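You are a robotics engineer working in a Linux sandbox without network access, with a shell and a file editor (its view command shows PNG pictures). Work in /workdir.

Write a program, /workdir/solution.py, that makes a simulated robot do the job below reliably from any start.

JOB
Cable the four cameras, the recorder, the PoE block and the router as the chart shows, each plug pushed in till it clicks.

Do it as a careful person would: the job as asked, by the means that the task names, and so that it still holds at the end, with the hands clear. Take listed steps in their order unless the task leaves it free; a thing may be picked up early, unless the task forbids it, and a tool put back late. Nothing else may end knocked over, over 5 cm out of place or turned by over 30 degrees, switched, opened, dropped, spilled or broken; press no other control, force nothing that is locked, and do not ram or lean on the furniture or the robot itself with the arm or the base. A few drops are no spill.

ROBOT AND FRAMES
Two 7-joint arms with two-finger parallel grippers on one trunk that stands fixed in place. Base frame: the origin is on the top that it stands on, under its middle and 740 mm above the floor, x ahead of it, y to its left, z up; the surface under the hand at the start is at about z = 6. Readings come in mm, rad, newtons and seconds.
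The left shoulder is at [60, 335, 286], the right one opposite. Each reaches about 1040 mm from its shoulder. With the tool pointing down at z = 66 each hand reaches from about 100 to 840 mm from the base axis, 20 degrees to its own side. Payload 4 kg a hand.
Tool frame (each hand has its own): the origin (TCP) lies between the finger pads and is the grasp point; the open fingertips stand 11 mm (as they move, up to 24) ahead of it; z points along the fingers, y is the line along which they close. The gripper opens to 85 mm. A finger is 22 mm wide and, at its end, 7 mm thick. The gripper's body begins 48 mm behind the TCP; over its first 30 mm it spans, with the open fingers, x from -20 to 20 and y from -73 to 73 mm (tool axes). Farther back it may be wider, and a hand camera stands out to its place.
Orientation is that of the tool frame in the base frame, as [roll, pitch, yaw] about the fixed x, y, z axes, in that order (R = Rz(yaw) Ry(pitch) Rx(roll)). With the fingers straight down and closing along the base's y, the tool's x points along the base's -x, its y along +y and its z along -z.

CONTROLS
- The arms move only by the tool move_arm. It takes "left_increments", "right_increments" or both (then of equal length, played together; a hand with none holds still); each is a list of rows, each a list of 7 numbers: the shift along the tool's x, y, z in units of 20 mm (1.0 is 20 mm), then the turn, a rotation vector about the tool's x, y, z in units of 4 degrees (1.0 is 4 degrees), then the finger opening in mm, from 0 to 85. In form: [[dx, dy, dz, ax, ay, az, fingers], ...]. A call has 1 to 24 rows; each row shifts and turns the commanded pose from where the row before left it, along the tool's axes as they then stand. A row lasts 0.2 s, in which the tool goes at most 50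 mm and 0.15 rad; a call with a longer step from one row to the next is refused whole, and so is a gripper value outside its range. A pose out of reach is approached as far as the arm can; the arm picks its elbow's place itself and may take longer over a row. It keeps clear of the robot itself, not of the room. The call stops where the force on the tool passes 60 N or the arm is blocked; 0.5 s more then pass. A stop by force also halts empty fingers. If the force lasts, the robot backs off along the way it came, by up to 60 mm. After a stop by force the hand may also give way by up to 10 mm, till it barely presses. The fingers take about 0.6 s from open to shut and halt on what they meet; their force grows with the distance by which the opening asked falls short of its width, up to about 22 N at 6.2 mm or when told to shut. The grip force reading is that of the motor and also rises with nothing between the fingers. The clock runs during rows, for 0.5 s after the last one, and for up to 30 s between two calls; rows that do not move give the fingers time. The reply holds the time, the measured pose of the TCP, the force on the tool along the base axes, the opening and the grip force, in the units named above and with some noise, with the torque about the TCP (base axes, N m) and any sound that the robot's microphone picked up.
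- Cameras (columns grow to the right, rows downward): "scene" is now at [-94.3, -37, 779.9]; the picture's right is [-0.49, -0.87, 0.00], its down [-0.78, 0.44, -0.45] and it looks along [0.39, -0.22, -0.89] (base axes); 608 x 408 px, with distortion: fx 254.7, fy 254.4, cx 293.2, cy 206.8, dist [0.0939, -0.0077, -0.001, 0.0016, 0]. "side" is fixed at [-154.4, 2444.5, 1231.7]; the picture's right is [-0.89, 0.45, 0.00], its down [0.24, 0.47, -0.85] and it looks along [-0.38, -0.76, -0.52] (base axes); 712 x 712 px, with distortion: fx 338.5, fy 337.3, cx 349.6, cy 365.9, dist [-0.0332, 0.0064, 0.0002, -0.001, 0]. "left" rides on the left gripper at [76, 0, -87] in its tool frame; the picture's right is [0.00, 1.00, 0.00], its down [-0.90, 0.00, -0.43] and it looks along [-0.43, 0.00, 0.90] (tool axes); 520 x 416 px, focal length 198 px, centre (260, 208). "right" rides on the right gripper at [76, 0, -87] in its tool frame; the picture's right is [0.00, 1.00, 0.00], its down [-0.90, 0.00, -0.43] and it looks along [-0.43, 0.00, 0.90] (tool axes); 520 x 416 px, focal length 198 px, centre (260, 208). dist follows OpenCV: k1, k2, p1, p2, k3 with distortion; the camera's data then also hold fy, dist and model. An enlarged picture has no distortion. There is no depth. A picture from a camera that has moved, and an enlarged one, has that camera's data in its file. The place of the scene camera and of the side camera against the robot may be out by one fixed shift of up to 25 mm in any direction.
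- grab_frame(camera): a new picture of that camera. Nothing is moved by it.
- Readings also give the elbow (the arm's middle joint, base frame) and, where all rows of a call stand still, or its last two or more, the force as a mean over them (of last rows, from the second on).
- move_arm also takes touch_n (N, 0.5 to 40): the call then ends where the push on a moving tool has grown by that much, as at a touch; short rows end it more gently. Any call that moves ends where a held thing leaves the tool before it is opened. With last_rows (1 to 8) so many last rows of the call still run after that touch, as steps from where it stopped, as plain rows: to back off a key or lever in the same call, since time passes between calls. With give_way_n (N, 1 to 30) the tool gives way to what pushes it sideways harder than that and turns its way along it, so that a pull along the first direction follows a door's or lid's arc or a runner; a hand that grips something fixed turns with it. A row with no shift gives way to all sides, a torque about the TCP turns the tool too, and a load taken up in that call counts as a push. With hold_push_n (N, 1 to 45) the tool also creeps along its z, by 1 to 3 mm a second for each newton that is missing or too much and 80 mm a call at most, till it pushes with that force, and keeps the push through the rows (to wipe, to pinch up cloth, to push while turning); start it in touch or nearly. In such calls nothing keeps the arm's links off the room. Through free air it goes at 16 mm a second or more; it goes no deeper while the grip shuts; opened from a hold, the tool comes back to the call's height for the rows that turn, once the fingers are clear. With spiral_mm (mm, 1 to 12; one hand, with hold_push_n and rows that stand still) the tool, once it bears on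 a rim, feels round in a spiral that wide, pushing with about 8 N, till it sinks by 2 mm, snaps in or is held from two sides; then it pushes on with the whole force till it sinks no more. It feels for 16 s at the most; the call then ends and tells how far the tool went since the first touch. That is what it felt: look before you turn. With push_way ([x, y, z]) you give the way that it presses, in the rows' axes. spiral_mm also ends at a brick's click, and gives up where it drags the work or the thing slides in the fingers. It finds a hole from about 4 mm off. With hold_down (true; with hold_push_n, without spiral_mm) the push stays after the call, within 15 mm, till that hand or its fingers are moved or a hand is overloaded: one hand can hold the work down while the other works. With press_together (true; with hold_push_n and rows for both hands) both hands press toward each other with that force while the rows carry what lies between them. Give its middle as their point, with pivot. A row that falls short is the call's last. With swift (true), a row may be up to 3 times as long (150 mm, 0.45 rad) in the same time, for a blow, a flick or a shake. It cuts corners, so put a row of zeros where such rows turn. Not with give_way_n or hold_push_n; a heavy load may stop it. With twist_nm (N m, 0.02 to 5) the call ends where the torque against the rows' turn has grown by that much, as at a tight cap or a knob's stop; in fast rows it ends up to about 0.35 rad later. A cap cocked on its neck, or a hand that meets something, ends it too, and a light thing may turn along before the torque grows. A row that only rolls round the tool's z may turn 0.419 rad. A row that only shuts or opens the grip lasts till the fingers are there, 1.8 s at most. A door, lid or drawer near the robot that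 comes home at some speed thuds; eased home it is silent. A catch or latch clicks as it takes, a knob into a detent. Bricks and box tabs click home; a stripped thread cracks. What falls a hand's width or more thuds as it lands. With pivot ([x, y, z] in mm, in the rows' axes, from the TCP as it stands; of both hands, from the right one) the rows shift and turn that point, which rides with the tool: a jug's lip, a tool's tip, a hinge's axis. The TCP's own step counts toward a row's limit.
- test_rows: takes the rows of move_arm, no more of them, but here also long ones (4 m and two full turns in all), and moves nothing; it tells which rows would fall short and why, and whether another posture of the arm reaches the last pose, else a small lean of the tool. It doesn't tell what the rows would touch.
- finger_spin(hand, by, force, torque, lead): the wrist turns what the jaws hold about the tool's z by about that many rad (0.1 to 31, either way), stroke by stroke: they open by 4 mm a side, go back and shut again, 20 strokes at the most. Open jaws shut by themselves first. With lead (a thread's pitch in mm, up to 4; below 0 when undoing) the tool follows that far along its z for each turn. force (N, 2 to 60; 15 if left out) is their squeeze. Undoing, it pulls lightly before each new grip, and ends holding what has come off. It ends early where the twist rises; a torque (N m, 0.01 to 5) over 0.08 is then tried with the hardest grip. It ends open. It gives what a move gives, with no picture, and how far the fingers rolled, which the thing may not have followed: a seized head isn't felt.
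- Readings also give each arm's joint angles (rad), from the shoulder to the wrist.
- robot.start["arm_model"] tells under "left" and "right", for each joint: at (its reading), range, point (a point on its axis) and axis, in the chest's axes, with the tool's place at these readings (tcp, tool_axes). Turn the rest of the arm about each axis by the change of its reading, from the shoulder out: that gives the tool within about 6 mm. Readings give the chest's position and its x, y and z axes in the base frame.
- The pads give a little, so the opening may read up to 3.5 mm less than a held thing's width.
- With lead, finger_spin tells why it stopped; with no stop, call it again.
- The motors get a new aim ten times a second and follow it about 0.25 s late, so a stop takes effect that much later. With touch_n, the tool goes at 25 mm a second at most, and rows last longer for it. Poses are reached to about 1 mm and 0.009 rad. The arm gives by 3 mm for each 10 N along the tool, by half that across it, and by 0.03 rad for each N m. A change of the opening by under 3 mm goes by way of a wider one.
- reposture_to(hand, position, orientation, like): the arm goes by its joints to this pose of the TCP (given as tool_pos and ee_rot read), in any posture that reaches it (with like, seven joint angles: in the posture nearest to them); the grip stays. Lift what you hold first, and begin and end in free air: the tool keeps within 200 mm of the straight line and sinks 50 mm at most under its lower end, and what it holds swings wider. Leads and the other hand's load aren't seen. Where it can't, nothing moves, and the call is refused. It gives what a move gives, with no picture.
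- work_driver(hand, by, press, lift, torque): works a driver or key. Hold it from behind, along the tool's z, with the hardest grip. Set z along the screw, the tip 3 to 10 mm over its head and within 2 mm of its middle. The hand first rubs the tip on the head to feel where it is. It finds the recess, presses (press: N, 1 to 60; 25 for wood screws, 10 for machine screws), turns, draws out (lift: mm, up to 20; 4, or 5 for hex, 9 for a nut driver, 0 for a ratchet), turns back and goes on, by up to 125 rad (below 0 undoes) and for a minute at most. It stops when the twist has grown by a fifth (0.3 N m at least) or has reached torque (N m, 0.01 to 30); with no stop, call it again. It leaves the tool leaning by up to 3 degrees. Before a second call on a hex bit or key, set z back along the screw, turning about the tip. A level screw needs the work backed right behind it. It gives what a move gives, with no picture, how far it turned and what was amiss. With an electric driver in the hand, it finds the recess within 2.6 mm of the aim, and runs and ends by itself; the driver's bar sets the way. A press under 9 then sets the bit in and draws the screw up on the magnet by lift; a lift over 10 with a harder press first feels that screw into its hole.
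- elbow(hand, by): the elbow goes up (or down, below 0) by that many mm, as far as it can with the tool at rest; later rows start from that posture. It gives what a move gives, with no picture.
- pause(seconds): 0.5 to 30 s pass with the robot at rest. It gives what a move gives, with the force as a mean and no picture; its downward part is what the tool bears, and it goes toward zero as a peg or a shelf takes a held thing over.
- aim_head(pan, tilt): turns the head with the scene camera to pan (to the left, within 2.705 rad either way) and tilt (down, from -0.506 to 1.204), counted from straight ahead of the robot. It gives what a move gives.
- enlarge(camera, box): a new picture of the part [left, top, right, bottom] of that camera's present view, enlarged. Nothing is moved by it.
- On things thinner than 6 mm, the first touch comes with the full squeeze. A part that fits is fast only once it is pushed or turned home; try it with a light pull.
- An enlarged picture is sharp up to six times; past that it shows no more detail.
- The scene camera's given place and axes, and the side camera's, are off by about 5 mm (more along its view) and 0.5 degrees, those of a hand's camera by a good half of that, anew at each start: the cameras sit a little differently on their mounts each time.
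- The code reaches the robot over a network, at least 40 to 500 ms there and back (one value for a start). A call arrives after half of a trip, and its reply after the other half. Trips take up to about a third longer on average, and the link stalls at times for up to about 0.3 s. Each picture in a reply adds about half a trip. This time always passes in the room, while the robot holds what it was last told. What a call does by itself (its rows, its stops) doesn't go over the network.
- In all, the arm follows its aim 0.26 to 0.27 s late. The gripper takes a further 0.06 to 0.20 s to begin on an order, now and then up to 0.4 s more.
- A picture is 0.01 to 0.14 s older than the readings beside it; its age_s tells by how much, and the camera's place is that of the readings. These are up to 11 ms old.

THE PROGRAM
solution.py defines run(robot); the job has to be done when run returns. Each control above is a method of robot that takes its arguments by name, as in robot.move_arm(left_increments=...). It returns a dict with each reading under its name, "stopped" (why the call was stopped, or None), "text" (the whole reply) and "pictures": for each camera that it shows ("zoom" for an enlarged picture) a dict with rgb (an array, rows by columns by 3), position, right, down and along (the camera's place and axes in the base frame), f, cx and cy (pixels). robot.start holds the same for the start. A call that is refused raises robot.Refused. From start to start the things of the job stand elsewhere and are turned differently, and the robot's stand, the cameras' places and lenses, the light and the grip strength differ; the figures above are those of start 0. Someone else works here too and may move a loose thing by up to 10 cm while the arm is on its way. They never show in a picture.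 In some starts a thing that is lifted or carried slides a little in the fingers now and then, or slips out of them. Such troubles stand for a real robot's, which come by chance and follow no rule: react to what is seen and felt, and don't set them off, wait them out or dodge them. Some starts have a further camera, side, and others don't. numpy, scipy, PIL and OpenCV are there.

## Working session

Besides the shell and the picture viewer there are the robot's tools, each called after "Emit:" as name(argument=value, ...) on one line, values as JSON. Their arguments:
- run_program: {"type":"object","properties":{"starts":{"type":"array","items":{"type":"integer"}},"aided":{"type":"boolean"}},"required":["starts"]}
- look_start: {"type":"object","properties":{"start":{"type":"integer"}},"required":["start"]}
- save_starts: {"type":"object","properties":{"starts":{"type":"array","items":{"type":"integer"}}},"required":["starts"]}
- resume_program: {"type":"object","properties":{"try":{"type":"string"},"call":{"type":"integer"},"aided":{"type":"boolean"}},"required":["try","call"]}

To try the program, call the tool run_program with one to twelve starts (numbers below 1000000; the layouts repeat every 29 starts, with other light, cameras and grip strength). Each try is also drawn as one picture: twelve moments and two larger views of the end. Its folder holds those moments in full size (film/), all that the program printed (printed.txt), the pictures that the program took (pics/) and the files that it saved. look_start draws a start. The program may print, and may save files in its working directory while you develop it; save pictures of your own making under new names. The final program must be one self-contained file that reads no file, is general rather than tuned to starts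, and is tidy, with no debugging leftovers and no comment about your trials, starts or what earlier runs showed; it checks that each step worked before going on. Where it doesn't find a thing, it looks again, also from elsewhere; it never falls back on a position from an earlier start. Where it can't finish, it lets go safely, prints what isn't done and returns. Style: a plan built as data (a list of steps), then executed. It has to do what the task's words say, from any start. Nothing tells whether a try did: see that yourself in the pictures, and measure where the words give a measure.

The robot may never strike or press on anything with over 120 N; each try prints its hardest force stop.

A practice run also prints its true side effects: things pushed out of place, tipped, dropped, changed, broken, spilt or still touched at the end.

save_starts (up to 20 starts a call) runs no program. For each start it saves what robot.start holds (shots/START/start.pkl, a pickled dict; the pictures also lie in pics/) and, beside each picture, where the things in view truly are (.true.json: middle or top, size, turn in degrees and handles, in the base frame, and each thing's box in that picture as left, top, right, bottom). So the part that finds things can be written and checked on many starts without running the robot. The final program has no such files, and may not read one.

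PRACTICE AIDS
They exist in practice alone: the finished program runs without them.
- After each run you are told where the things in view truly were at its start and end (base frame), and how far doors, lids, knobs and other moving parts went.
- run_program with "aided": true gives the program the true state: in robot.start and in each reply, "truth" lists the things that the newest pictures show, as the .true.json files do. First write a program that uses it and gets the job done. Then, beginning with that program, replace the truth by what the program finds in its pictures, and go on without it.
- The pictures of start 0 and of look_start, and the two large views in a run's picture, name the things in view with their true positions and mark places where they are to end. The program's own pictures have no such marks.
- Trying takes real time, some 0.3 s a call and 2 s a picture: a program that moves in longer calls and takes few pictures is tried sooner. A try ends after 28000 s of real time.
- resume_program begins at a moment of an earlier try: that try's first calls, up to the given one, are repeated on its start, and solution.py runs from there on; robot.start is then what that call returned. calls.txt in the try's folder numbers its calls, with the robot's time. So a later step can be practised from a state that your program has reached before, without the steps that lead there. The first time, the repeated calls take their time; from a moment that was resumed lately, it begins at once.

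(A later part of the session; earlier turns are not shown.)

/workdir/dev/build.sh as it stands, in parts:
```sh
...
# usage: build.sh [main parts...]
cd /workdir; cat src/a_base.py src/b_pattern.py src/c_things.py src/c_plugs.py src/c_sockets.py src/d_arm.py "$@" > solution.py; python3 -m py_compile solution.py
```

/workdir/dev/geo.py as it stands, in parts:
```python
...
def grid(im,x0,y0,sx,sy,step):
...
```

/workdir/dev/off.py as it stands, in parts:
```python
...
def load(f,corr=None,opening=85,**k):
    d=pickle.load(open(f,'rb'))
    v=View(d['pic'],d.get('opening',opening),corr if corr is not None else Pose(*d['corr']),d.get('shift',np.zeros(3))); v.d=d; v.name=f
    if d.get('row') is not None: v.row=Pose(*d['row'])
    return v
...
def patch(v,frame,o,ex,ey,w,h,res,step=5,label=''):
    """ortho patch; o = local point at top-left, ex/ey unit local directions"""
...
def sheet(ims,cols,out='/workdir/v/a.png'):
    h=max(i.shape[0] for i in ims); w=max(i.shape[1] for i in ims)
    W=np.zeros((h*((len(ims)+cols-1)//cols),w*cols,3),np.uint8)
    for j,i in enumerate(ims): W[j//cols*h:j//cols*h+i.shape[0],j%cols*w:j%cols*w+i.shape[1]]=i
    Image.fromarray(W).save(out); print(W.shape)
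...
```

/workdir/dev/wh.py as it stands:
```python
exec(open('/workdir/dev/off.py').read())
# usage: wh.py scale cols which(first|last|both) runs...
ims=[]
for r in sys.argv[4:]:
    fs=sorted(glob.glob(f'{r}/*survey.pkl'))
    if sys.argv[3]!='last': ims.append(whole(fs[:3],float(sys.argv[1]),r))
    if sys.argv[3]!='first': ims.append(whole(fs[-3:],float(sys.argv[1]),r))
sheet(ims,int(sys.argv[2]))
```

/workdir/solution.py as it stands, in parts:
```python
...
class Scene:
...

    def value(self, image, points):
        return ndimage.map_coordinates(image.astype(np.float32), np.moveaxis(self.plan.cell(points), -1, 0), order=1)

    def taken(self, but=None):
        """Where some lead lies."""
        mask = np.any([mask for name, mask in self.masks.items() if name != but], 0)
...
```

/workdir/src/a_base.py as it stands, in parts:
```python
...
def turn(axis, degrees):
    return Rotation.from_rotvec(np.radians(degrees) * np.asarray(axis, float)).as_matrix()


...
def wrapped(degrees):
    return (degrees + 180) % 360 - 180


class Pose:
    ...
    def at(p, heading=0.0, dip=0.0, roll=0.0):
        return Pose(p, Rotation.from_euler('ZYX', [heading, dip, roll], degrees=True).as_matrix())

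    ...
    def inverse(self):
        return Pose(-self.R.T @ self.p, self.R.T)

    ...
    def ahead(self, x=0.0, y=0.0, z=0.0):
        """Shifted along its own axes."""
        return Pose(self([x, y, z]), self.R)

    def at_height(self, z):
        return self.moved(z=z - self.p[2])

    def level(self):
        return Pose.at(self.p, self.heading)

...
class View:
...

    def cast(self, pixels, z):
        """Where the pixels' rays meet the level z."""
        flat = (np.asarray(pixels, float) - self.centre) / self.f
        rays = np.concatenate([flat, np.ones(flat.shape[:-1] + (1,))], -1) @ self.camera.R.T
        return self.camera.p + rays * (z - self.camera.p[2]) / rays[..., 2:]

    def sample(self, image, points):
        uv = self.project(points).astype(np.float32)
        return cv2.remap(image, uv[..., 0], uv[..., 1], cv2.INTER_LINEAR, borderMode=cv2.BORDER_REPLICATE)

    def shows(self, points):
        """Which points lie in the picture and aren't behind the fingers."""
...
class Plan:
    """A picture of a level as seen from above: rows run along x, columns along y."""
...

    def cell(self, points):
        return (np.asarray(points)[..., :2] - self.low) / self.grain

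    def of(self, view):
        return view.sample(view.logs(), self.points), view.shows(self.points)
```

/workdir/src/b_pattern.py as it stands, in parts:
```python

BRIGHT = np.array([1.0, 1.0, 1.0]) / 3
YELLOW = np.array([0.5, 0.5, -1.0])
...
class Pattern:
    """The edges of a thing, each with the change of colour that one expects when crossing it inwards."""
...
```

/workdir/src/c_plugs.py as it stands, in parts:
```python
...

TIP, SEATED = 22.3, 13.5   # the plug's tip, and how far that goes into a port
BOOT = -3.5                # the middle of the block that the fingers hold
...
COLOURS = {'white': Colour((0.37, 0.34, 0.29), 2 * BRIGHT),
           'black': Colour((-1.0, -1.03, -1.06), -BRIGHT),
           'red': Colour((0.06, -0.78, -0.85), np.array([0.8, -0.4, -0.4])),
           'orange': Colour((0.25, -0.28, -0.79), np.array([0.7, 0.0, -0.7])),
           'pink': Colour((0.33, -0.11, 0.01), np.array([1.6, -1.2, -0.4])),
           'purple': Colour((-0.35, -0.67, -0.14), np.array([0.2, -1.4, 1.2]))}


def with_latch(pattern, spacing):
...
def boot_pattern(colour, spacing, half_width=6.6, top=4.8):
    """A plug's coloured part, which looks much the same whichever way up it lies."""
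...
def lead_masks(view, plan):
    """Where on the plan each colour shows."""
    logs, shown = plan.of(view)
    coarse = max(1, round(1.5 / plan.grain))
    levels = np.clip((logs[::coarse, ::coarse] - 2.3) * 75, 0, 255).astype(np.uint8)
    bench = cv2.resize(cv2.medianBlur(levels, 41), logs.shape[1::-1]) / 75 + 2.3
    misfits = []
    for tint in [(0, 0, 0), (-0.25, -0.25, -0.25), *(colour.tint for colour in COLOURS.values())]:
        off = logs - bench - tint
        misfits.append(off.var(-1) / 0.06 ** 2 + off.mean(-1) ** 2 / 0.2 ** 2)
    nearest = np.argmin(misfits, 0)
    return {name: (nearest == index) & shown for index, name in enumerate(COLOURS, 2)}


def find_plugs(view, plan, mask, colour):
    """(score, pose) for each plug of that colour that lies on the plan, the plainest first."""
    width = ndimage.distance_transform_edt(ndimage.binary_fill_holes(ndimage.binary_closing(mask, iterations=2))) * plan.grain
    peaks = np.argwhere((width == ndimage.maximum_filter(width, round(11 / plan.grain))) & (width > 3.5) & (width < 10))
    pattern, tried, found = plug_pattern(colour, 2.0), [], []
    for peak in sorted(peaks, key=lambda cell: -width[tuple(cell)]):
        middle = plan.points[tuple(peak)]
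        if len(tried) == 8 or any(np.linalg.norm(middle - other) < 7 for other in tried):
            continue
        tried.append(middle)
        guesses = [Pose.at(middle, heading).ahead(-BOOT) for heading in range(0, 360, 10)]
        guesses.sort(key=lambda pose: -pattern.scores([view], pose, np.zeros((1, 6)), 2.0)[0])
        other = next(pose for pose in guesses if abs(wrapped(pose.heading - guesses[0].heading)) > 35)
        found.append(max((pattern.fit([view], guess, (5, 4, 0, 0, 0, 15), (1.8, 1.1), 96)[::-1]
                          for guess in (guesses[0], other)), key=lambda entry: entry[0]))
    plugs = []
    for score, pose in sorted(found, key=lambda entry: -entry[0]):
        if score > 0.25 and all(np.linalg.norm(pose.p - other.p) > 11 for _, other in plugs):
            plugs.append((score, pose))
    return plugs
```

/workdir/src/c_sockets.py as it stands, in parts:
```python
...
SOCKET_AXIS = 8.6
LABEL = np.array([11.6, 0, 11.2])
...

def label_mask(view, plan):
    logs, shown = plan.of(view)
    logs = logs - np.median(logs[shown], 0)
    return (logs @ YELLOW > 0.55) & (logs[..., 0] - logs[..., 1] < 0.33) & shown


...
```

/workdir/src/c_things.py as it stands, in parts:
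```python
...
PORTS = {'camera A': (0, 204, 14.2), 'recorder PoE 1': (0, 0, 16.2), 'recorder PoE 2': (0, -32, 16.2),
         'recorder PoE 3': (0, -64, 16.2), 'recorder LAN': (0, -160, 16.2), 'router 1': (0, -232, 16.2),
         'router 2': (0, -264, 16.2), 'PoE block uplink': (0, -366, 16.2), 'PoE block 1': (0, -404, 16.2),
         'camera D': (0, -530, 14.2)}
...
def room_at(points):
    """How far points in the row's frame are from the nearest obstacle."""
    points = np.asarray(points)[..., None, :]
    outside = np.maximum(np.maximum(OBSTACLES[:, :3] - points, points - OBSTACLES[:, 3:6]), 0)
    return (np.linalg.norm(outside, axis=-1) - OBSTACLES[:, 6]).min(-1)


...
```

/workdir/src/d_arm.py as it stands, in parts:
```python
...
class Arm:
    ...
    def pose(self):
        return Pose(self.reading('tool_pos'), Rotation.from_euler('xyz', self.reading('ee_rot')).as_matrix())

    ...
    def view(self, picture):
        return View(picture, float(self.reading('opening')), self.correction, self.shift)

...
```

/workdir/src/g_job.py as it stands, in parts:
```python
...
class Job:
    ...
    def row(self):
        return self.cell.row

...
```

View /workdir/start0/pics/000_scene.png

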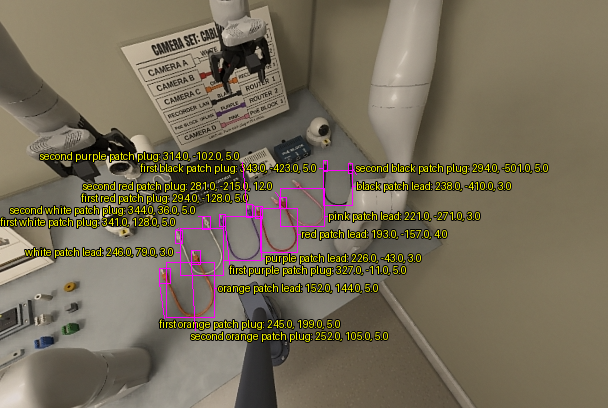

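```bash
cd /workdir && ls runs | tr '\n' ' '; python3 dev/wh.py 0.8 2 both runs/013_start0 runs/013_start4 runs/013_start6 runs/013_start9 2>&1 | tail -3; ls runs/013*
```

```text
003_start0 004_start0 005_start0 006_start0 006_start1 006_start3 006_start4 007_start0 007_start4 007_start6 007_start9 008_start0 008_start6 009_start0 009_start6 009_start9 010_start0 010_start35 010_start9 011_start0 012_start0 013_start0 013_start13 013_start2 013_start6 014_start0 015_start0 016_start0 017_start0 017_start13 017_start2 018_start0 018_start13 018_start2                                        ~~~~~^^^^^^^^^^^^^^^^^^^^^^^^^^^^^
  File "<string>", line 55, in whole
IndexError: list index out of range
runs/013_start0:
001_left_cal.pkl
002_left_cal.pkl
003_left_cal.pkl
004_left_cal.pkl
005_left_cal.pkl
006_right_cal.pkl
007_right_cal.pkl
008_right_cal.pkl
009_right_cal.pkl
010_right_cal.pkl
011_chart.pkl
012_survey.pkl
013_survey.pkl
014_survey.pkl
015_survey.pkl
016_above_purple.pkl
017_behind_purple.pkl
018_held_purple.pkl
019_port_purple.pkl
020_survey.pkl
021_above_purple.pkl
022_behind_purple.pkl
023_survey.pkl
024_above_purple.pkl
025_behind_purple.pkl
026_survey.pkl
027_above_purple.pkl
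028_behind_purple.pkl
029_sockets.pkl
030_sockets.pkl
031_socket.pkl
032_sockets.pkl
033_survey.pkl
034_above_red.pkl
035_behind_red.pkl
036_survey.pkl
037_above_red.pkl
038_behind_red.pkl
039_survey.pkl
040_above_red.pkl
041_behind_red.pkl
042_survey.pkl
043_above_red.pkl
044_behind_red.pkl
045_survey.pkl
046_above_red.pkl
047_behind_red.pkl
048_held_red.pkl
049_sockets.pkl
050_survey.pkl
051_above_red.pkl
052_behind_red.pkl
053_held_red.pkl
054_survey.pkl
055_above_red.pkl
056_behind_red.pkl
057_survey.pkl
058_above_red.pkl
059_behind_red.pkl
060_survey.pkl
061_above_red.pkl
062_behind_red.pkl
063_survey.pkl
064_above_red.pkl
065_behind_red.pkl
066_survey.pkl
067_above_red.pkl
068_behind_red.pkl
069_survey.pkl
070_above_red.pkl
071_behind_red.pkl
072_survey.pkl
073_above_red.pkl
074_behind_red.pkl
075_held_red.pkl
076_port_red.pkl
077_survey.pkl
078_above_orange.pkl
079_behind_orange.pkl
080_survey.pkl
081_above_orange.pkl
082_behind_orange.pkl
083_survey.pkl
084_above_orange.pkl
085_behind_orange.pkl
086_held_orange.pkl
087_port_orange.pkl
088_survey.pkl
089_above_orange.pkl
090_behind_orange.pkl
091_held_orange.pkl
092_port_orange.pkl
093_sockets.pkl
094_socket.pkl
095_sockets.pkl
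096_socket.pkl
097_sockets.pkl
098_socket.pkl
099_sockets.pkl
100_socket.pkl
101_sockets.pkl
102_socket.pkl
103_survey.pkl
104_above_pink.pkl
105_behind_pink.pkl
106_held_pink.pkl
107_port_pink.pkl
108_survey.pkl
109_above_pink.pkl
110_behind_pink.pkl
111_held_pink.pkl
112_port_pink.pkl
113_survey.pkl
114_above_white.pkl
115_behind_white.pkl
116_held_white.pkl
117_port_white.pkl
118_survey.pkl
119_above_white.pkl
120_behind_white.pkl
121_survey.pkl
122_above_white.pkl
123_behind_white.pkl
124_survey.pkl
125_above_black.pkl
126_behind_black.pkl
127_survey.pkl
128_above_black.pkl
129_behind_black.pkl
130_held_black.pkl
131_port_black.pkl
132_survey.pkl
133_above_black.pkl
134_behind_black.pkl
135_held_black.pkl
136_port_black.pkl
137_survey.pkl
138_survey.pkl
139_survey.pkl
calls.txt
film
film.png
log.txt
pics
printed.txt
solution.py

runs/013_start13:
001_left_cal.pkl
002_left_cal.pkl
003_left_cal.pkl
004_left_cal.pkl
005_left_cal.pkl
006_right_cal.pkl
007_right_cal.pkl
008_right_cal.pkl
009_right_cal.pkl
010_right_cal.pkl
011_chart.pkl
012_survey.pkl
013_survey.pkl
014_survey.pkl
015_survey.pkl
016_survey.pkl
017_survey.pkl
018_above_purple.pkl
019_behind_purple.pkl
020_held_purple.pkl
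021_port_purple.pkl
022_survey.pkl
023_above_orange.pkl
024_behind_orange.pkl
025_held_orange.pkl
026_port_orange.pkl
027_sockets.pkl
028_socket.pkl
029_sockets.pkl
030_socket.pkl
031_sockets.pkl
032_socket.pkl
033_sockets.pkl
034_socket.pkl
035_sockets.pkl
036_socket.pkl
037_sockets.pkl
038_socket.pkl
039_sockets.pkl
040_socket.pkl
041_sockets.pkl
042_survey.pkl
043_above_red.pkl
044_behind_red.pkl
045_survey.pkl
046_above_red.pkl
047_behind_red.pkl
048_held_red.pkl
049_sockets.pkl
050_socket.pkl
051_sockets.pkl
052_survey.pkl
053_above_red.pkl
054_behind_red.pkl
055_held_red.pkl
056_survey.pkl
057_above_red.pkl
058_behind_red.pkl
059_survey.pkl
060_above_red.pkl
061_behind_red.pkl
062_survey.pkl
063_above_red.pkl
064_behind_red.pkl
065_held_red.pkl
066_port_red.pkl
067_survey.pkl
068_above_pink.pkl
069_behind_pink.pkl
070_survey.pkl
071_above_pink.pkl
072_behind_pink.pkl
073_survey.pkl
074_above_pink.pkl
075_behind_pink.pkl
076_survey.pkl
077_above_pink.pkl
078_behind_pink.pkl
079_survey.pkl
080_survey.pkl
081_survey.pkl
082_above_black.pkl
083_behind_black.pkl
084_held_black.pkl
085_port_black.pkl
086_survey.pkl
087_survey.pkl
088_survey.pkl
089_above_white.pkl
090_behind_white.pkl
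091_survey.pkl
092_above_white.pkl
093_behind_white.pkl
094_survey.pkl
095_above_white.pkl
096_behind_white.pkl
097_survey.pkl
098_above_white.pkl
099_behind_white.pkl
100_held_white.pkl
101_port_white.pkl
102_survey.pkl
103_above_white.pkl
104_behind_white.pkl
105_held_white.pkl
106_port_white.pkl
107_survey.pkl
108_survey.pkl
109_survey.pkl
calls.txt
film
film.png
log.txt
pics
printed.txt
solution.py

runs/013_start2:
001_left_cal.pkl
002_left_cal.pkl
003_left_cal.pkl
004_left_cal.pkl
005_left_cal.pkl
006_right_cal.pkl
007_right_cal.pkl
008_right_cal.pkl
009_right_cal.pkl
010_right_cal.pkl
011_chart.pkl
012_survey.pkl
013_survey.pkl
014_survey.pkl
015_sockets.pkl
016_socket.pkl
017_sockets.pkl
018_socket.pkl
019_sockets.pkl
020_socket.pkl
021_survey.pkl
022_survey.pkl
023_survey.pkl
024_above_orange.pkl
025_behind_orange.pkl
026_held_orange.pkl
027_port_orange.pkl
028_sockets.pkl
029_socket.pkl
030_sockets.pkl
031_socket.pkl
032_sockets.pkl
033_socket.pkl
034_survey.pkl
035_above_purple.pkl
036_behind_purple.pkl
037_held_purple.pkl
038_port_purple.pkl
039_survey.pkl
040_above_purple.pkl
041_behind_purple.pkl
042_survey.pkl
043_above_purple.pkl
044_behind_purple.pkl
045_survey.pkl
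046_above_purple.pkl
047_behind_purple.pkl
048_held_purple.pkl
049_port_purple.pkl
050_survey.pkl
051_above_pink.pkl
052_behind_pink.pkl
053_held_pink.pkl
054_port_pink.pkl
055_survey.pkl
056_above_pink.pkl
057_behind_pink.pkl
058_survey.pkl
059_above_pink.pkl
060_behind_pink.pkl
061_survey.pkl
062_above_black.pkl
063_behind_black.pkl
064_held_black.pkl
065_port_black.pkl
066_survey.pkl
067_above_black.pkl
068_behind_black.pkl
069_held_black.pkl
070_port_black.pkl
071_survey.pkl
072_survey.pkl
073_above_black.pkl
074_behind_black.pkl
075_survey.pkl
076_survey.pkl
077_above_white.pkl
078_behind_white.pkl
079_survey.pkl
080_above_white.pkl
081_behind_white.pkl
082_held_white.pkl
083_port_white.pkl
084_survey.pkl
085_above_white.pkl
086_behind_white.pkl
087_survey.pkl
088_above_white.pkl
089_behind_white.pkl
090_survey.pkl
091_above_white.pkl
092_behind_white.pkl
093_held_white.pkl
094_port_white.pkl
095_survey.pkl
096_survey.pkl
097_survey.pkl
calls.txt
film
film.png
log.txt
pics
printed.txt
solution.py

runs/013_start6:
001_left_cal.pkl
002_left_cal.pkl
003_left_cal.pkl
004_left_cal.pkl
005_left_cal.pkl
006_right_cal.pkl
007_right_cal.pkl
008_right_cal.pkl
009_right_cal.pkl
010_right_cal.pkl
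011_chart.pkl
012_survey.pkl
013_survey.pkl
014_survey.pkl
015_survey.pkl
016_survey.pkl
017_survey.pkl
018_survey.pkl
019_sockets.pkl
020_socket.pkl
021_sockets.pkl
022_socket.pkl
023_sockets.pkl
024_socket.pkl
025_sockets.pkl
026_socket.pkl
027_sockets.pkl
028_socket.pkl
029_sockets.pkl
030_socket.pkl
031_sockets.pkl
032_socket.pkl
033_sockets.pkl
034_socket.pkl
035_survey.pkl
036_above_red.pkl
037_behind_red.pkl
038_held_red.pkl
039_port_red.pkl
040_survey.pkl
041_above_orange.pkl
042_behind_orange.pkl
043_held_orange.pkl
044_port_orange.pkl
045_sockets.pkl
046_socket.pkl
047_sockets.pkl
048_socket.pkl
049_sockets.pkl
050_socket.pkl
051_sockets.pkl
052_socket.pkl
053_sockets.pkl
054_socket.pkl
calls.txt
film
film.png
log.txt
pics
printed.txt
solution.py
```

```bash
cd /workdir && python3 dev/wh.py 0.8 2 both runs/013_start0 runs/013_start2 runs/013_start13 2>&1 | tail -3
```

```text
(1008, 1568, 3)
```

View /workdir/v/a.png

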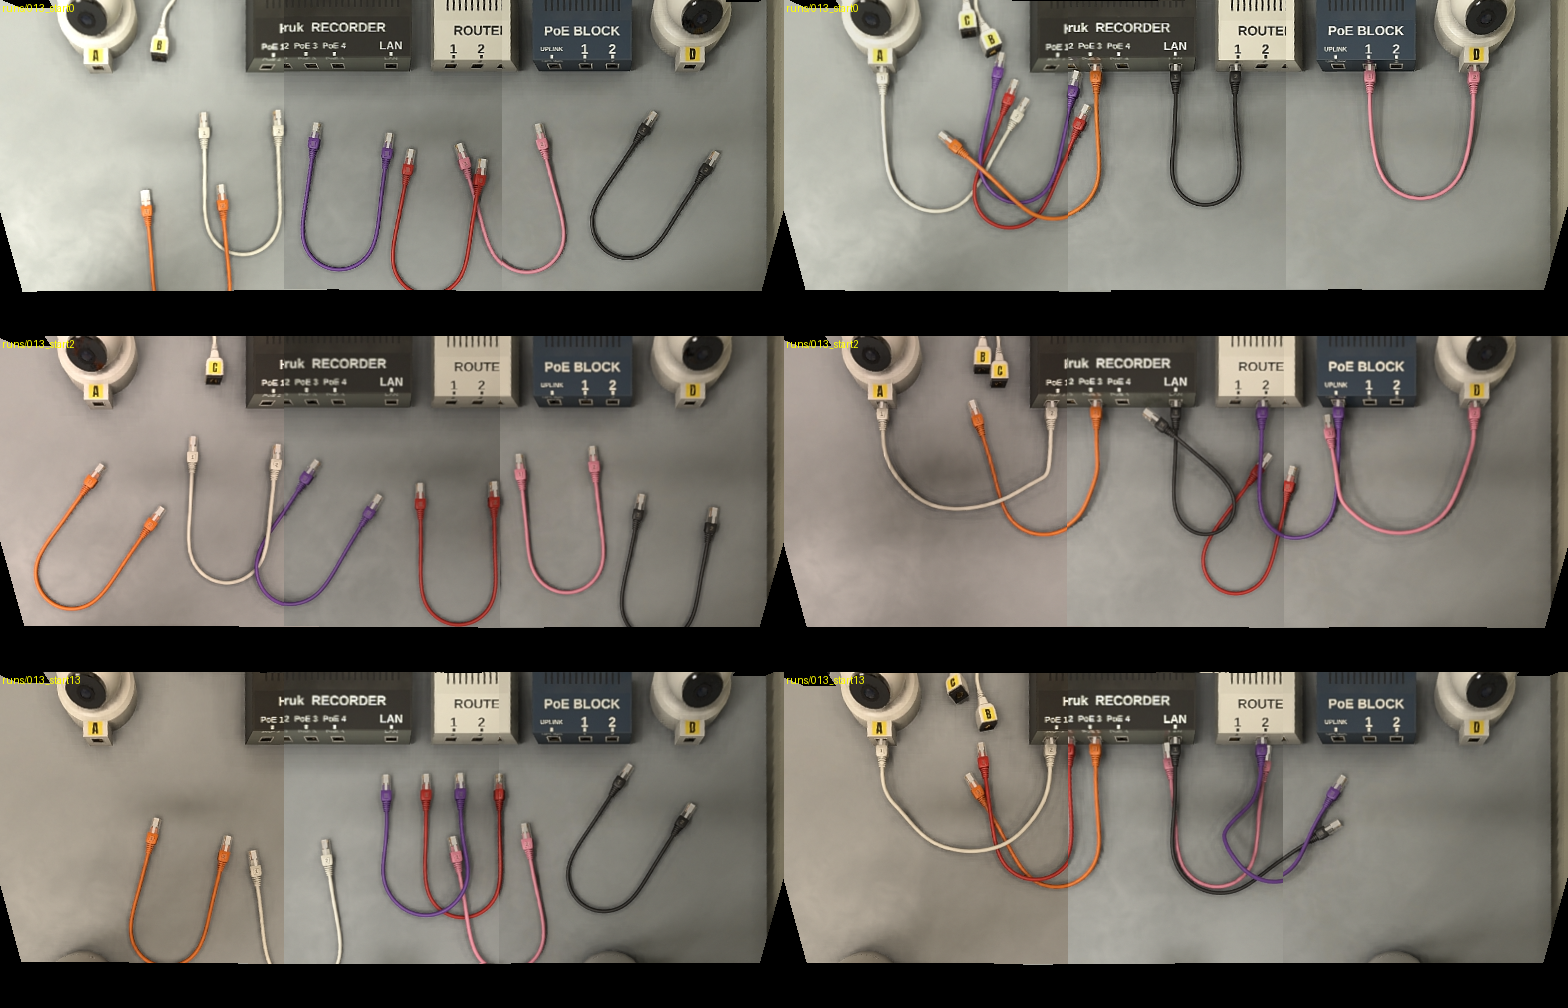

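```bash
cd /workdir && cat dev/t_det.py; grep -h -A3 "^.* opening <" runs/013_start*/log.txt | grep -v travel | cut -c1-150 | head -70
```

```text
exec(open('/workdir/dev/off.py').read())
import time
res=[]; t=time.time()
fs=sorted(glob.glob(sys.argv[1]))[::int(sys.argv[2])]
for f in fs:
    v=load(f); m=v.tool.p-(45,0,290); sc=Scene(v,v.row,m[:2]-(190,250),m[:2]+(190,250),1.0)
    for c in COLOURS:
        for i,(s,p) in enumerate(find_plugs(v,sc.plan,sc.masks[c],c)):
            b=boot_pattern(c,2.0).scores([v],p,np.zeros((1,6)),1.1)[0]; l=with_latch(Pattern(),2.).scores([v],p,np.zeros((1,6)),1.1)[0]
            res.append((s,b,l,c,f,patch(v,p,(32,18,0),(0,-1,0),(-1,0,0),36,72,0.5,1000,label='')))
print(len(fs),len(res),time.time()-t); res.sort(key=lambda r:r[0]); print(np.histogram([r[0] for r in res],np.arange(.2,.9,.05))[0])
ims=[]
for r in [r for r in res if r[0]>float(sys.argv[3])][:120]:
    I=Image.fromarray(r[5]); d=ImageDraw.Draw(I); d.text((2,118),'%s %.2f'%(r[3][:3],r[0]),fill=(255,255,0)); d.text((2,130),'%.2f %.2f'%r[1:3],fill=(0,255,255)); ims.append(np.array(I))
sheet(ims,24)
 138.5 opening <0.0 0.1 0.1 | 0.0 -0.0 0.0> 0.73
 140.6    extra {"right joints allow a turn about the tool's z of": [2.793, -4.538]}
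 141.8    extra {"right joints allow a turn about the tool's z of": [2.793, -4.538]}
 143.0    extra {"right joints allow a turn about the tool's z of": [2.793, -4.538]}
--
 859.9 opening <0.0 0.0 0.4 | 0.0 -0.0 0.0> 0.76
 862.0    extra {"left joints allow a turn about the tool's z of": [1.745, -6.283]}
 864.0    extra {"left joints allow a turn about the tool's z of": [1.745, -6.283], 'stopped in row 6 (left hand)': "the force on the tool changed by 
 864.0    stopped left stopped in row 6 (left hand): the force on the tool changed by as much as was asked; the commanded pose now lies on the row's l
--
1018.4 opening <0.0 0.2 -0.0 | 0.0 -0.0 0.0> 0.74
1020.4    extra {"right joints allow a turn about the tool's z of": [2.094, -5.061]}
1021.6    extra {"right joints allow a turn about the tool's z of": [2.094, -5.061]}
1022.8    extra {"right joints allow a turn about the tool's z of": [2.094, -5.061]}
--
1098.1 opening <-0.0 0.3 0.1 | 0.0 -0.0 0.0> 0.76
1100.2    extra {"right joints allow a turn about the tool's z of": [2.094, -5.061]}
1101.4    extra {"right joints allow a turn about the tool's z of": [2.094, -5.061]}
1102.6    extra {"right joints allow a turn about the tool's z of": [2.094, -5.061]}
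--
1310.9 opening <0.0 0.3 0.3 | 0.0 -0.0 0.0> 0.72
1312.9    extra {"right joints allow a turn about the tool's z of": [4.887, -2.443]}
1314.1    extra {"right joints allow a turn about the tool's z of": [4.887, -2.443]}
1315.3    extra {"right joints allow a turn about the tool's z of": [4.887, -2.443]}
--
1360.6 opening <-0.0 0.2 -0.2 | 0.0 -0.0 0.0> 0.86
1362.6    extra {"right joints allow a turn about the tool's z of": [4.538, -2.793]}
1363.8    extra {"right joints allow a turn about the tool's z of": [4.538, -2.793]}
1365.0    extra {"right joints allow a turn about the tool's z of": [4.538, -2.793]}
--
1417.3 opening <0.0 -0.1 0.7 | 0.0 -0.0 0.0> 0.77
1419.4    extra {"left joints allow a turn about the tool's z of": [1.396, -6.283]}
1420.7    extra {"left joints allow a turn about the tool's z of": [1.396, -6.283]}
1421.9    extra {"left joints allow a turn about the tool's z of": [1.396, -6.283]}
--
1581.6 opening <0.0 0.5 0.1 | 0.0 -0.0 0.0> 0.73
1583.9    extra {"right joints allow a turn about the tool's z of": [3.665, -3.491]}
1585.1    extra {"right joints allow a turn about the tool's z of": [3.665, -3.491]}
1586.3    extra {"right joints allow a turn about the tool's z of": [3.665, -3.491]}
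--
1642.3 opening <0.0 0.1 0.4 | 0.0 -0.0 0.0> 0.84
1644.3    extra {"right joints allow a turn about the tool's z of": [3.84, -3.316]}
1645.5    extra {"right joints allow a turn about the tool's z of": [3.84, -3.316]}
1646.7    extra {"right joints allow a turn about the tool's z of": [3.84, -3.316]}
--
 157.9 opening <-0.0 -0.1 -0.1 | -0.0 -0.0 0.0> 0.81
 159.9    extra {"right joints allow a turn about the tool's z of": [6.283, -1.745]}
 161.0    extra {"right joints allow a turn about the tool's z of": [6.283, -1.745]}
 162.2    extra {"right joints allow a turn about the tool's z of": [6.283, -1.745]}
--
 227.3 opening <0.0 -0.1 0.4 | -0.0 -0.0 0.0> 0.82
 229.3    extra {"right joints allow a turn about the tool's z of": [6.283, -1.92]}
 230.4    extra {"right joints allow a turn about the tool's z of": [6.283, -1.92]}
 231.6    extra {"right joints allow a turn about the tool's z of": [6.283, -1.92]}
--
 694.4 opening <0.0 0.8 -1.2 | -0.0 -0.0 0.0> 0.71
 696.3    extra {"left joints allow a turn about the tool's z of": [2.094, -6.283]}
 697.5    extra {"left joints allow a turn about the tool's z of": [2.094, -6.283]}
 698.7    extra {"left joints allow a turn about the tool's z of": [2.094, -6.283]}
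--
 947.3 opening <0.0 0.0 0.8 | -0.0 -0.0 0.0> 0.49
 949.5    extra {"right joints allow a turn about the tool's z of": [0.349, -6.283]}
 950.6    extra {"right joints allow a turn about the tool's z of": [0.349, -6.283]}
 951.8    extra {"right joints allow a turn about the tool's z of": [0.349, -6.283]}
--
1190.1 opening <0.0 0.0 -0.1 | -0.0 -0.0 0.0> 0.7
1192.1    extra {"right joints allow a turn about the tool's z of": [5.411, -1.396]}
1193.3    extra {"right joints allow a turn about the tool's z of": [5.411, -1.396]}
1194.4    extra {"right joints allow a turn about the tool's z of": [5.411, -1.396]}
--
```

```bash
cd /workdir && python3 - <<'E'
s=open('src/c_plugs.py').read()
s=s.replace("TIP, SEATED = 22.3, 13.5 ","TIP, SEATED = 22.3, 12.5 ")
s=s.replace("""    for tint in [(0, 0, 0), (-0.25, -0.25, -0.25), *(colour.tint for colour in COLOURS.values())]:""",
"""    for tint in [*SHADES, *(colour.tint for colour in COLOURS.values())]:""")
s=s.replace("enumerate(COLOURS, 2)}","enumerate(COLOURS, len(SHADES))}")
s=s.replace("""np.array([0.2, -1.4, 1.2]))}
""","""np.array([0.2, -1.4, 1.2]))}
SHADES = (0, -0.25, -0.45)   # the bench itself, and shadows on it
""")
s=s.replace("""        if score > 0.25 and all(np.linalg.norm(pose.p - other.p) > 11 for _, other in plugs):
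            plugs.append((score, pose))
    return plugs""","""        boot, cable = (plan.value(solid, pose(grid(x, y))).mean() for x, y in (((-10, 2), (-4, 5)), ((-40, -12), (-1, 2))))
        if score > 0.25 and boot > 0.5 and cable > 0.4 and all(np.linalg.norm(pose.p - other.p) > 11 for _, other in plugs):
            plugs.append((score, pose))
    return plugs""")
s=s.replace("""    width = ndimage.distance_transform_edt(ndimage.binary_fill_holes(ndimage.binary_closing(mask, iterations=2))) * plan.grain
""","""    solid = ndimage.binary_fill_holes(ndimage.binary_closing(mask, iterations=2))
    width = ndimage.distance_transform_edt(solid) * plan.grain
""")
open('src/c_plugs.py','w').write(s)
s=open('src/b_pattern.py').read()
s=s.replace("""    def cell(self, points):
        return (np.asarray(points)[..., :2] - self.low) / self.grain

""","""    def value(self, image, points):
        cells = (np.asarray(points)[..., :2] - self.low) / self.grain
        return ndimage.map_coordinates(image.astype(np.float32), np.moveaxis(cells, -1, 0), order=1)

""")
s=s.replace("""BRIGHT = np.array""","""def grid(x, y):
    \"\"\"Level points, 1 mm apart, over the two ranges.\"\"\"
    return np.stack(np.meshgrid(np.arange(*x), np.arange(*y), [0]), -1).reshape(-1, 3)


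BRIGHT = np.array""",1)
open('src/b_pattern.py','w').write(s)
E
cat > src/e_scene.py <<'E'


# ---------------------------------------------------------------- what lies on the bench

PLAIN = 0.45   # the score of a plug that lies free with its latch up


class Scene:
    """The leads that one view from above shows within a rectangle."""

    def __init__(self, view, row, low, high, grain):
        self.view, self.row, self.plan = view, row, Plan(low, high, 5.0, grain)
        spots = row.inverse()(self.plan.points)
        self.open = (room_at(spots + 20 * Z) > 2) & (spots[..., 1] < 330) & view.shows(self.plan.points)
        self.masks = {name: mask & self.open for name, mask in lead_masks(view, self.plan).items()}
        self.masks['white'] &= spots[..., 0] < -3   # farther back lie the cameras' own white cables

    def plugs(self, colour):
        """(score, pose) for each plug of that colour that isn't in a port, the plainest first."""
        found = find_plugs(self.view, self.plan, self.masks[colour], colour)
        return [(score, plug) for score, plug in found if not self.in_port(plug)]

    def in_port(self, plug):
        for port in PORTS.values():
            if np.linalg.norm(self.view.cast(self.row(port - (TIP - SEATED - BOOT) * X), 5) - plug(BOOT * X)) < 8:
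                return True
        bench = np.median(self.view.sample(self.view.logs(), self.plan.points[::10, ::10]), (0, 1))
        label = plug.at_height(SOCKET_AXIS + LABEL[2])(grid((15, 27), (-6, 7)))
        return yellow(self.view.sample(self.view.logs(), label[None]) - bench).mean() > 0.25

    def lead(self, colour):
        """The points of a lead, without stray specks."""
        patches, _ = ndimage.label(self.taken([colour]), np.ones((3, 3)))
        sizes = np.bincount(patches.ravel()) * self.plan.grain ** 2
        return self.plan.points[(patches > 0) & (sizes[patches] > 150)]

    def is_left(self, colour, plug):
        """Whether the plug ends the left leg of its U."""
        return plug.inverse()(self.lead(colour))[:, 1].sum() < 0

    def taken(self, colours):
        """Where one of those leads lies."""
        size = max(2, round(2 / self.plan.grain))
        return ndimage.binary_opening(np.any([self.masks[colour] for colour in colours], 0), np.ones((size, size)))

    def covered(self, pose, x, y, but=None):
        """How many square mm of a rectangle about the pose lie on leads."""
        return self.plan.value(self.taken(set(COLOURS) - {but}), pose(grid(x, y))).sum()

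    def lying_on(self, colour):
        """For each other lead, how many square mm of it lie in the breaks of this one."""
        size = round(12 / self.plan.grain)
        own, bridged = np.zeros_like(self.open, np.uint8), np.zeros_like(self.open)
        own[tuple(np.round((self.lead(colour)[:, :2] - self.plan.low) / self.plan.grain).astype(int).T)] = 1
        for heading in range(0, 180, 15):
            reach = np.round(size * turn(Z, heading)[:2, 0]).astype(int)
            line = cv2.line(np.zeros((2 * size + 1,) * 2, np.uint8), (size - reach).tolist(), (size + reach).tolist(), 1)
            bridged |= cv2.morphologyEx(own, cv2.MORPH_CLOSE, line) > 0
        return {other: (bridged & self.taken([other])).sum() * self.plan.grain ** 2 for other in COLOURS if other != colour}

    def trace(self, colour, plug):
        """Poses along the cable behind a plug, 5 mm apart and facing the plug."""
        middle = ndimage.gaussian_filter(self.masks[colour].astype(np.float32), 2 / self.plan.grain)
        poses = [plug.level().ahead(-22)]
        while len(poses) < 24:
            ways = [poses[-1] * Pose.at((0, 0, 0), bend) for bend in (0, -4, 4, -8, 8, -13, 13, -19, 19)]
            scores = [self.plan.value(middle, way(np.outer([-4, -7, -10, -14, -18], X))).mean() for way in ways]
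            if max(scores) < 0.2:
                break
            poses.append(ways[np.argmax(scores)].ahead(-5))
        return poses[1:]
E
python3 - <<'E'
s=open('/workdir/src/b_pattern.py').read()
s=s.replace('''    def cast(self, pixels, z):
        """Where the pixels' rays meet the level z."""
        flat = (np.asarray(pixels, float) - self.centre) / self.f
        rays = np.concatenate([flat, np.ones(flat.shape[:-1] + (1,))], -1) @ self.camera.R.T
        return self.camera.p + rays * (z - self.camera.p[2]) / rays[..., 2:]
''','''    def cast(self, point, z):
        """Where a point seems to lie on the level z."""
        ray = point - self.camera.p
        return self.camera.p + ray * (z - self.camera.p[2]) / ray[2]
''')
open('/workdir/src/b_pattern.py','w').write(s)
s=open('/workdir/src/c_sockets.py').read()
s=s.replace('''def label_mask(view, plan):
    logs, shown = plan.of(view)
    logs = logs - np.median(logs[shown], 0)
    return (logs @ YELLOW > 0.55) & (logs[..., 0] - logs[..., 1] < 0.33) & shown
''','''def yellow(tints):
    return (tints @ YELLOW > 0.55) & (tints[..., 0] - tints[..., 1] < 0.33)


def label_mask(view, plan):
    logs, shown = plan.of(view)
    return yellow(logs - np.median(logs[shown], 0)) & shown
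''')
open('/workdir/src/c_sockets.py','w').write(s)
E
grep -n "def cast" -A4 src/*.py
cat > dev/t_det.py <<'E'
exec(open('/workdir/dev/off.py').read())
import time
res=[]; t=time.time()
fs=sorted(glob.glob(sys.argv[1]))[::int(sys.argv[2])]
for f in fs:
    v=load(f); m=v.tool.p-(45,0,290); sc=Scene(v,v.row,m[:2]-(190,250),m[:2]+(190,250),1.0)
    for c in COLOURS:
        for i,(s,p) in enumerate(sc.plugs(c)):
            b=boot_pattern(c,2.0).scores([v],p,np.zeros((1,6)),1.1)[0]; l=with_latch(Pattern(),2.).scores([v],p,np.zeros((1,6)),1.1)[0]
            res.append((s,b,l,c,f,patch(v,p,(32,18,0),(0,-1,0),(-1,0,0),36,72,0.5,1000,label='')))
print(len(fs),len(res),time.time()-t); res.sort(key=lambda r:r[0]); print(np.histogram([r[0] for r in res],np.arange(.2,.9,.05))[0])
ims=[]
for r in [r for r in res if r[0]>float(sys.argv[3])][:72]:
    I=Image.fromarray(r[5]); d=ImageDraw.Draw(I); d.text((2,118),'%s %.2f'%(r[3][:3],r[0]),fill=(255,255,0)); d.text((2,130),'%.2f %.2f'%r[1:3],fill=(0,255,255)); ims.append(np.array(I))
sheet(ims,24)
E
python3 dev/t_det.py 'runs/013*/*survey.pkl' 3 0.2
```

```text
src/a_base.py:208:    def cast(self, pixels, z):
src/a_base.py-209-        """Where the pixels' rays meet the level z."""
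src/a_base.py-210-        flat = (np.asarray(pixels, float) - self.centre) / self.f
src/a_base.py-211-        rays = np.concatenate([flat, np.ones(flat.shape[:-1] + (1,))], -1) @ self.camera.R.T
src/a_base.py-212-        return self.camera.p + rays * (z - self.camera.p[2]) / rays[..., 2:]Traceback (most recent call last):
  File "/workdir/dev/t_det.py", line 8, in <module>
    for i,(s,p) in enumerate(sc.plugs(c)):
                             ~~~~~~~~^^^
  File "scene", line 20, in plugs
  File "parts", line 565, in find_plugs
  File "parts", line 565, in <genexpr>
AttributeError: 'Plan' object has no attribute 'value'
```

```bash
cd /workdir && python3 - <<'E'
s=open('src/a_base.py').read()
n=len(s)
s=s.replace("""    def cell(self, points):
        return (np.asarray(points)[..., :2] - self.low) / self.grain

""","""    def value(self, image, points):
        cells = (np.asarray(points)[..., :2] - self.low) / self.grain
        return ndimage.map_coordinates(image.astype(np.float32), np.moveaxis(cells, -1, 0), order=1)

""")
s=s.replace('''    def cast(self, pixels, z):
        """Where the pixels' rays meet the level z."""
        flat = (np.asarray(pixels, float) - self.centre) / self.f
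        rays = np.concatenate([flat, np.ones(flat.shape[:-1] + (1,))], -1) @ self.camera.R.T
        return self.camera.p + rays * (z - self.camera.p[2]) / rays[..., 2:]
''','''    def cast(self, point, z):
        """Where a point seems to lie on the level z."""
        ray = point - self.camera.p
        return self.camera.p + ray * (z - self.camera.p[2]) / ray[2]
''')
open('src/a_base.py','w').write(s)
E
python3 dev/t_det.py 'runs/013*/*survey.pkl' 3 0.2
```

```text
34 256 138.68360948562622
[ 0  7 25 17 11  8 17 21 44 58 46  2  0]
(432, 1728, 3)
```

View /workdir/v/a.png

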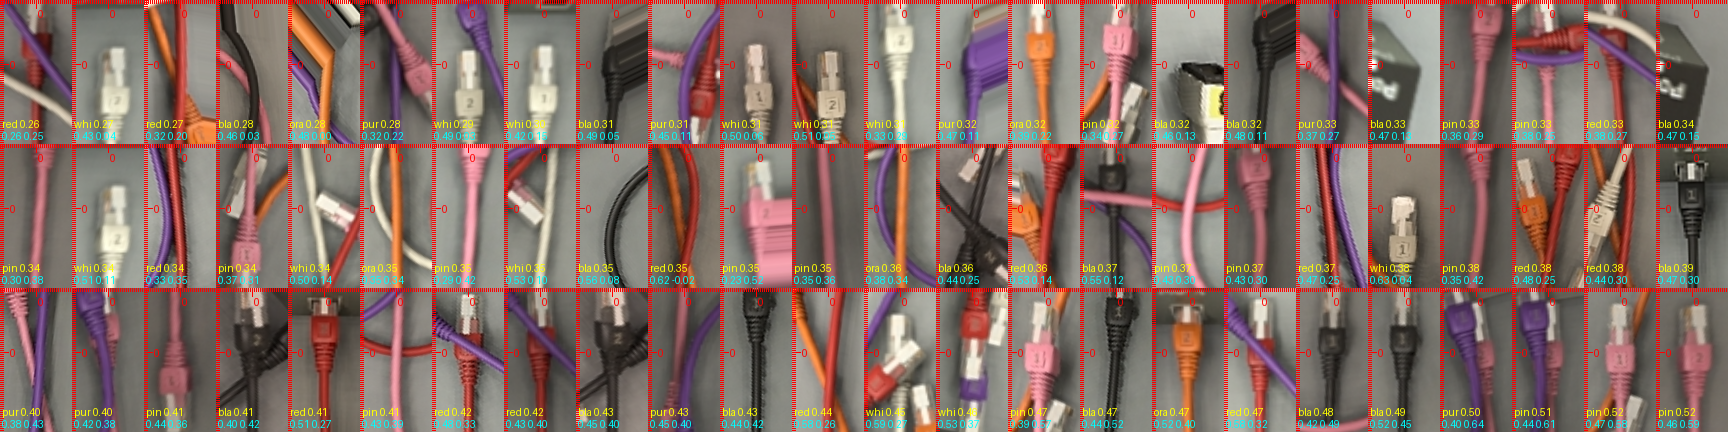

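```bash
cd /workdir && python3 - <<'E'
s=open('src/c_plugs.py').read()
i=s.index("        boot, cable = ")
s=s[:i]+'''        flanks = min(plan.value(solid, pose(grid((-8, 1), y))).mean() for y in ((3, 6), (-5, -2)))
        cable = plan.value(solid, pose(grid((-40, -12), (-1, 2)))).mean()
        apart = all((np.abs(other.inverse()(pose(BOOT * X))[:2]) > (36, 8)).any() for _, other in plugs)
        if score > 0.3 and flanks > 0.55 and cable > 0.4 and apart:
            plugs.append((score, pose))
    return plugs
'''
open('src/c_plugs.py','w').write(s)
s=open('src/e_scene.py').read()
s=s.replace('''            if np.linalg.norm(self.view.cast(self.row(port - (TIP - SEATED - BOOT) * X), 5) - plug(BOOT * X)) < 8:
                return True
''','''            boot = self.view.cast(self.row(port - (TIP - SEATED - BOOT) * X), 5)
            if np.linalg.norm(boot - plug(BOOT * X)) < 9 and abs(wrapped(plug.heading - self.row.heading)) < 20:
                return True
''')
open('src/e_scene.py','w').write(s)
E
python3 dev/t_det.py 'runs/013*/*survey.pkl' 3 0.2
```

```text
34 190 135.67545700073242
[ 0  0  6  1  3  3 14 20 40 56 45  2  0]
(432, 1728, 3)
```

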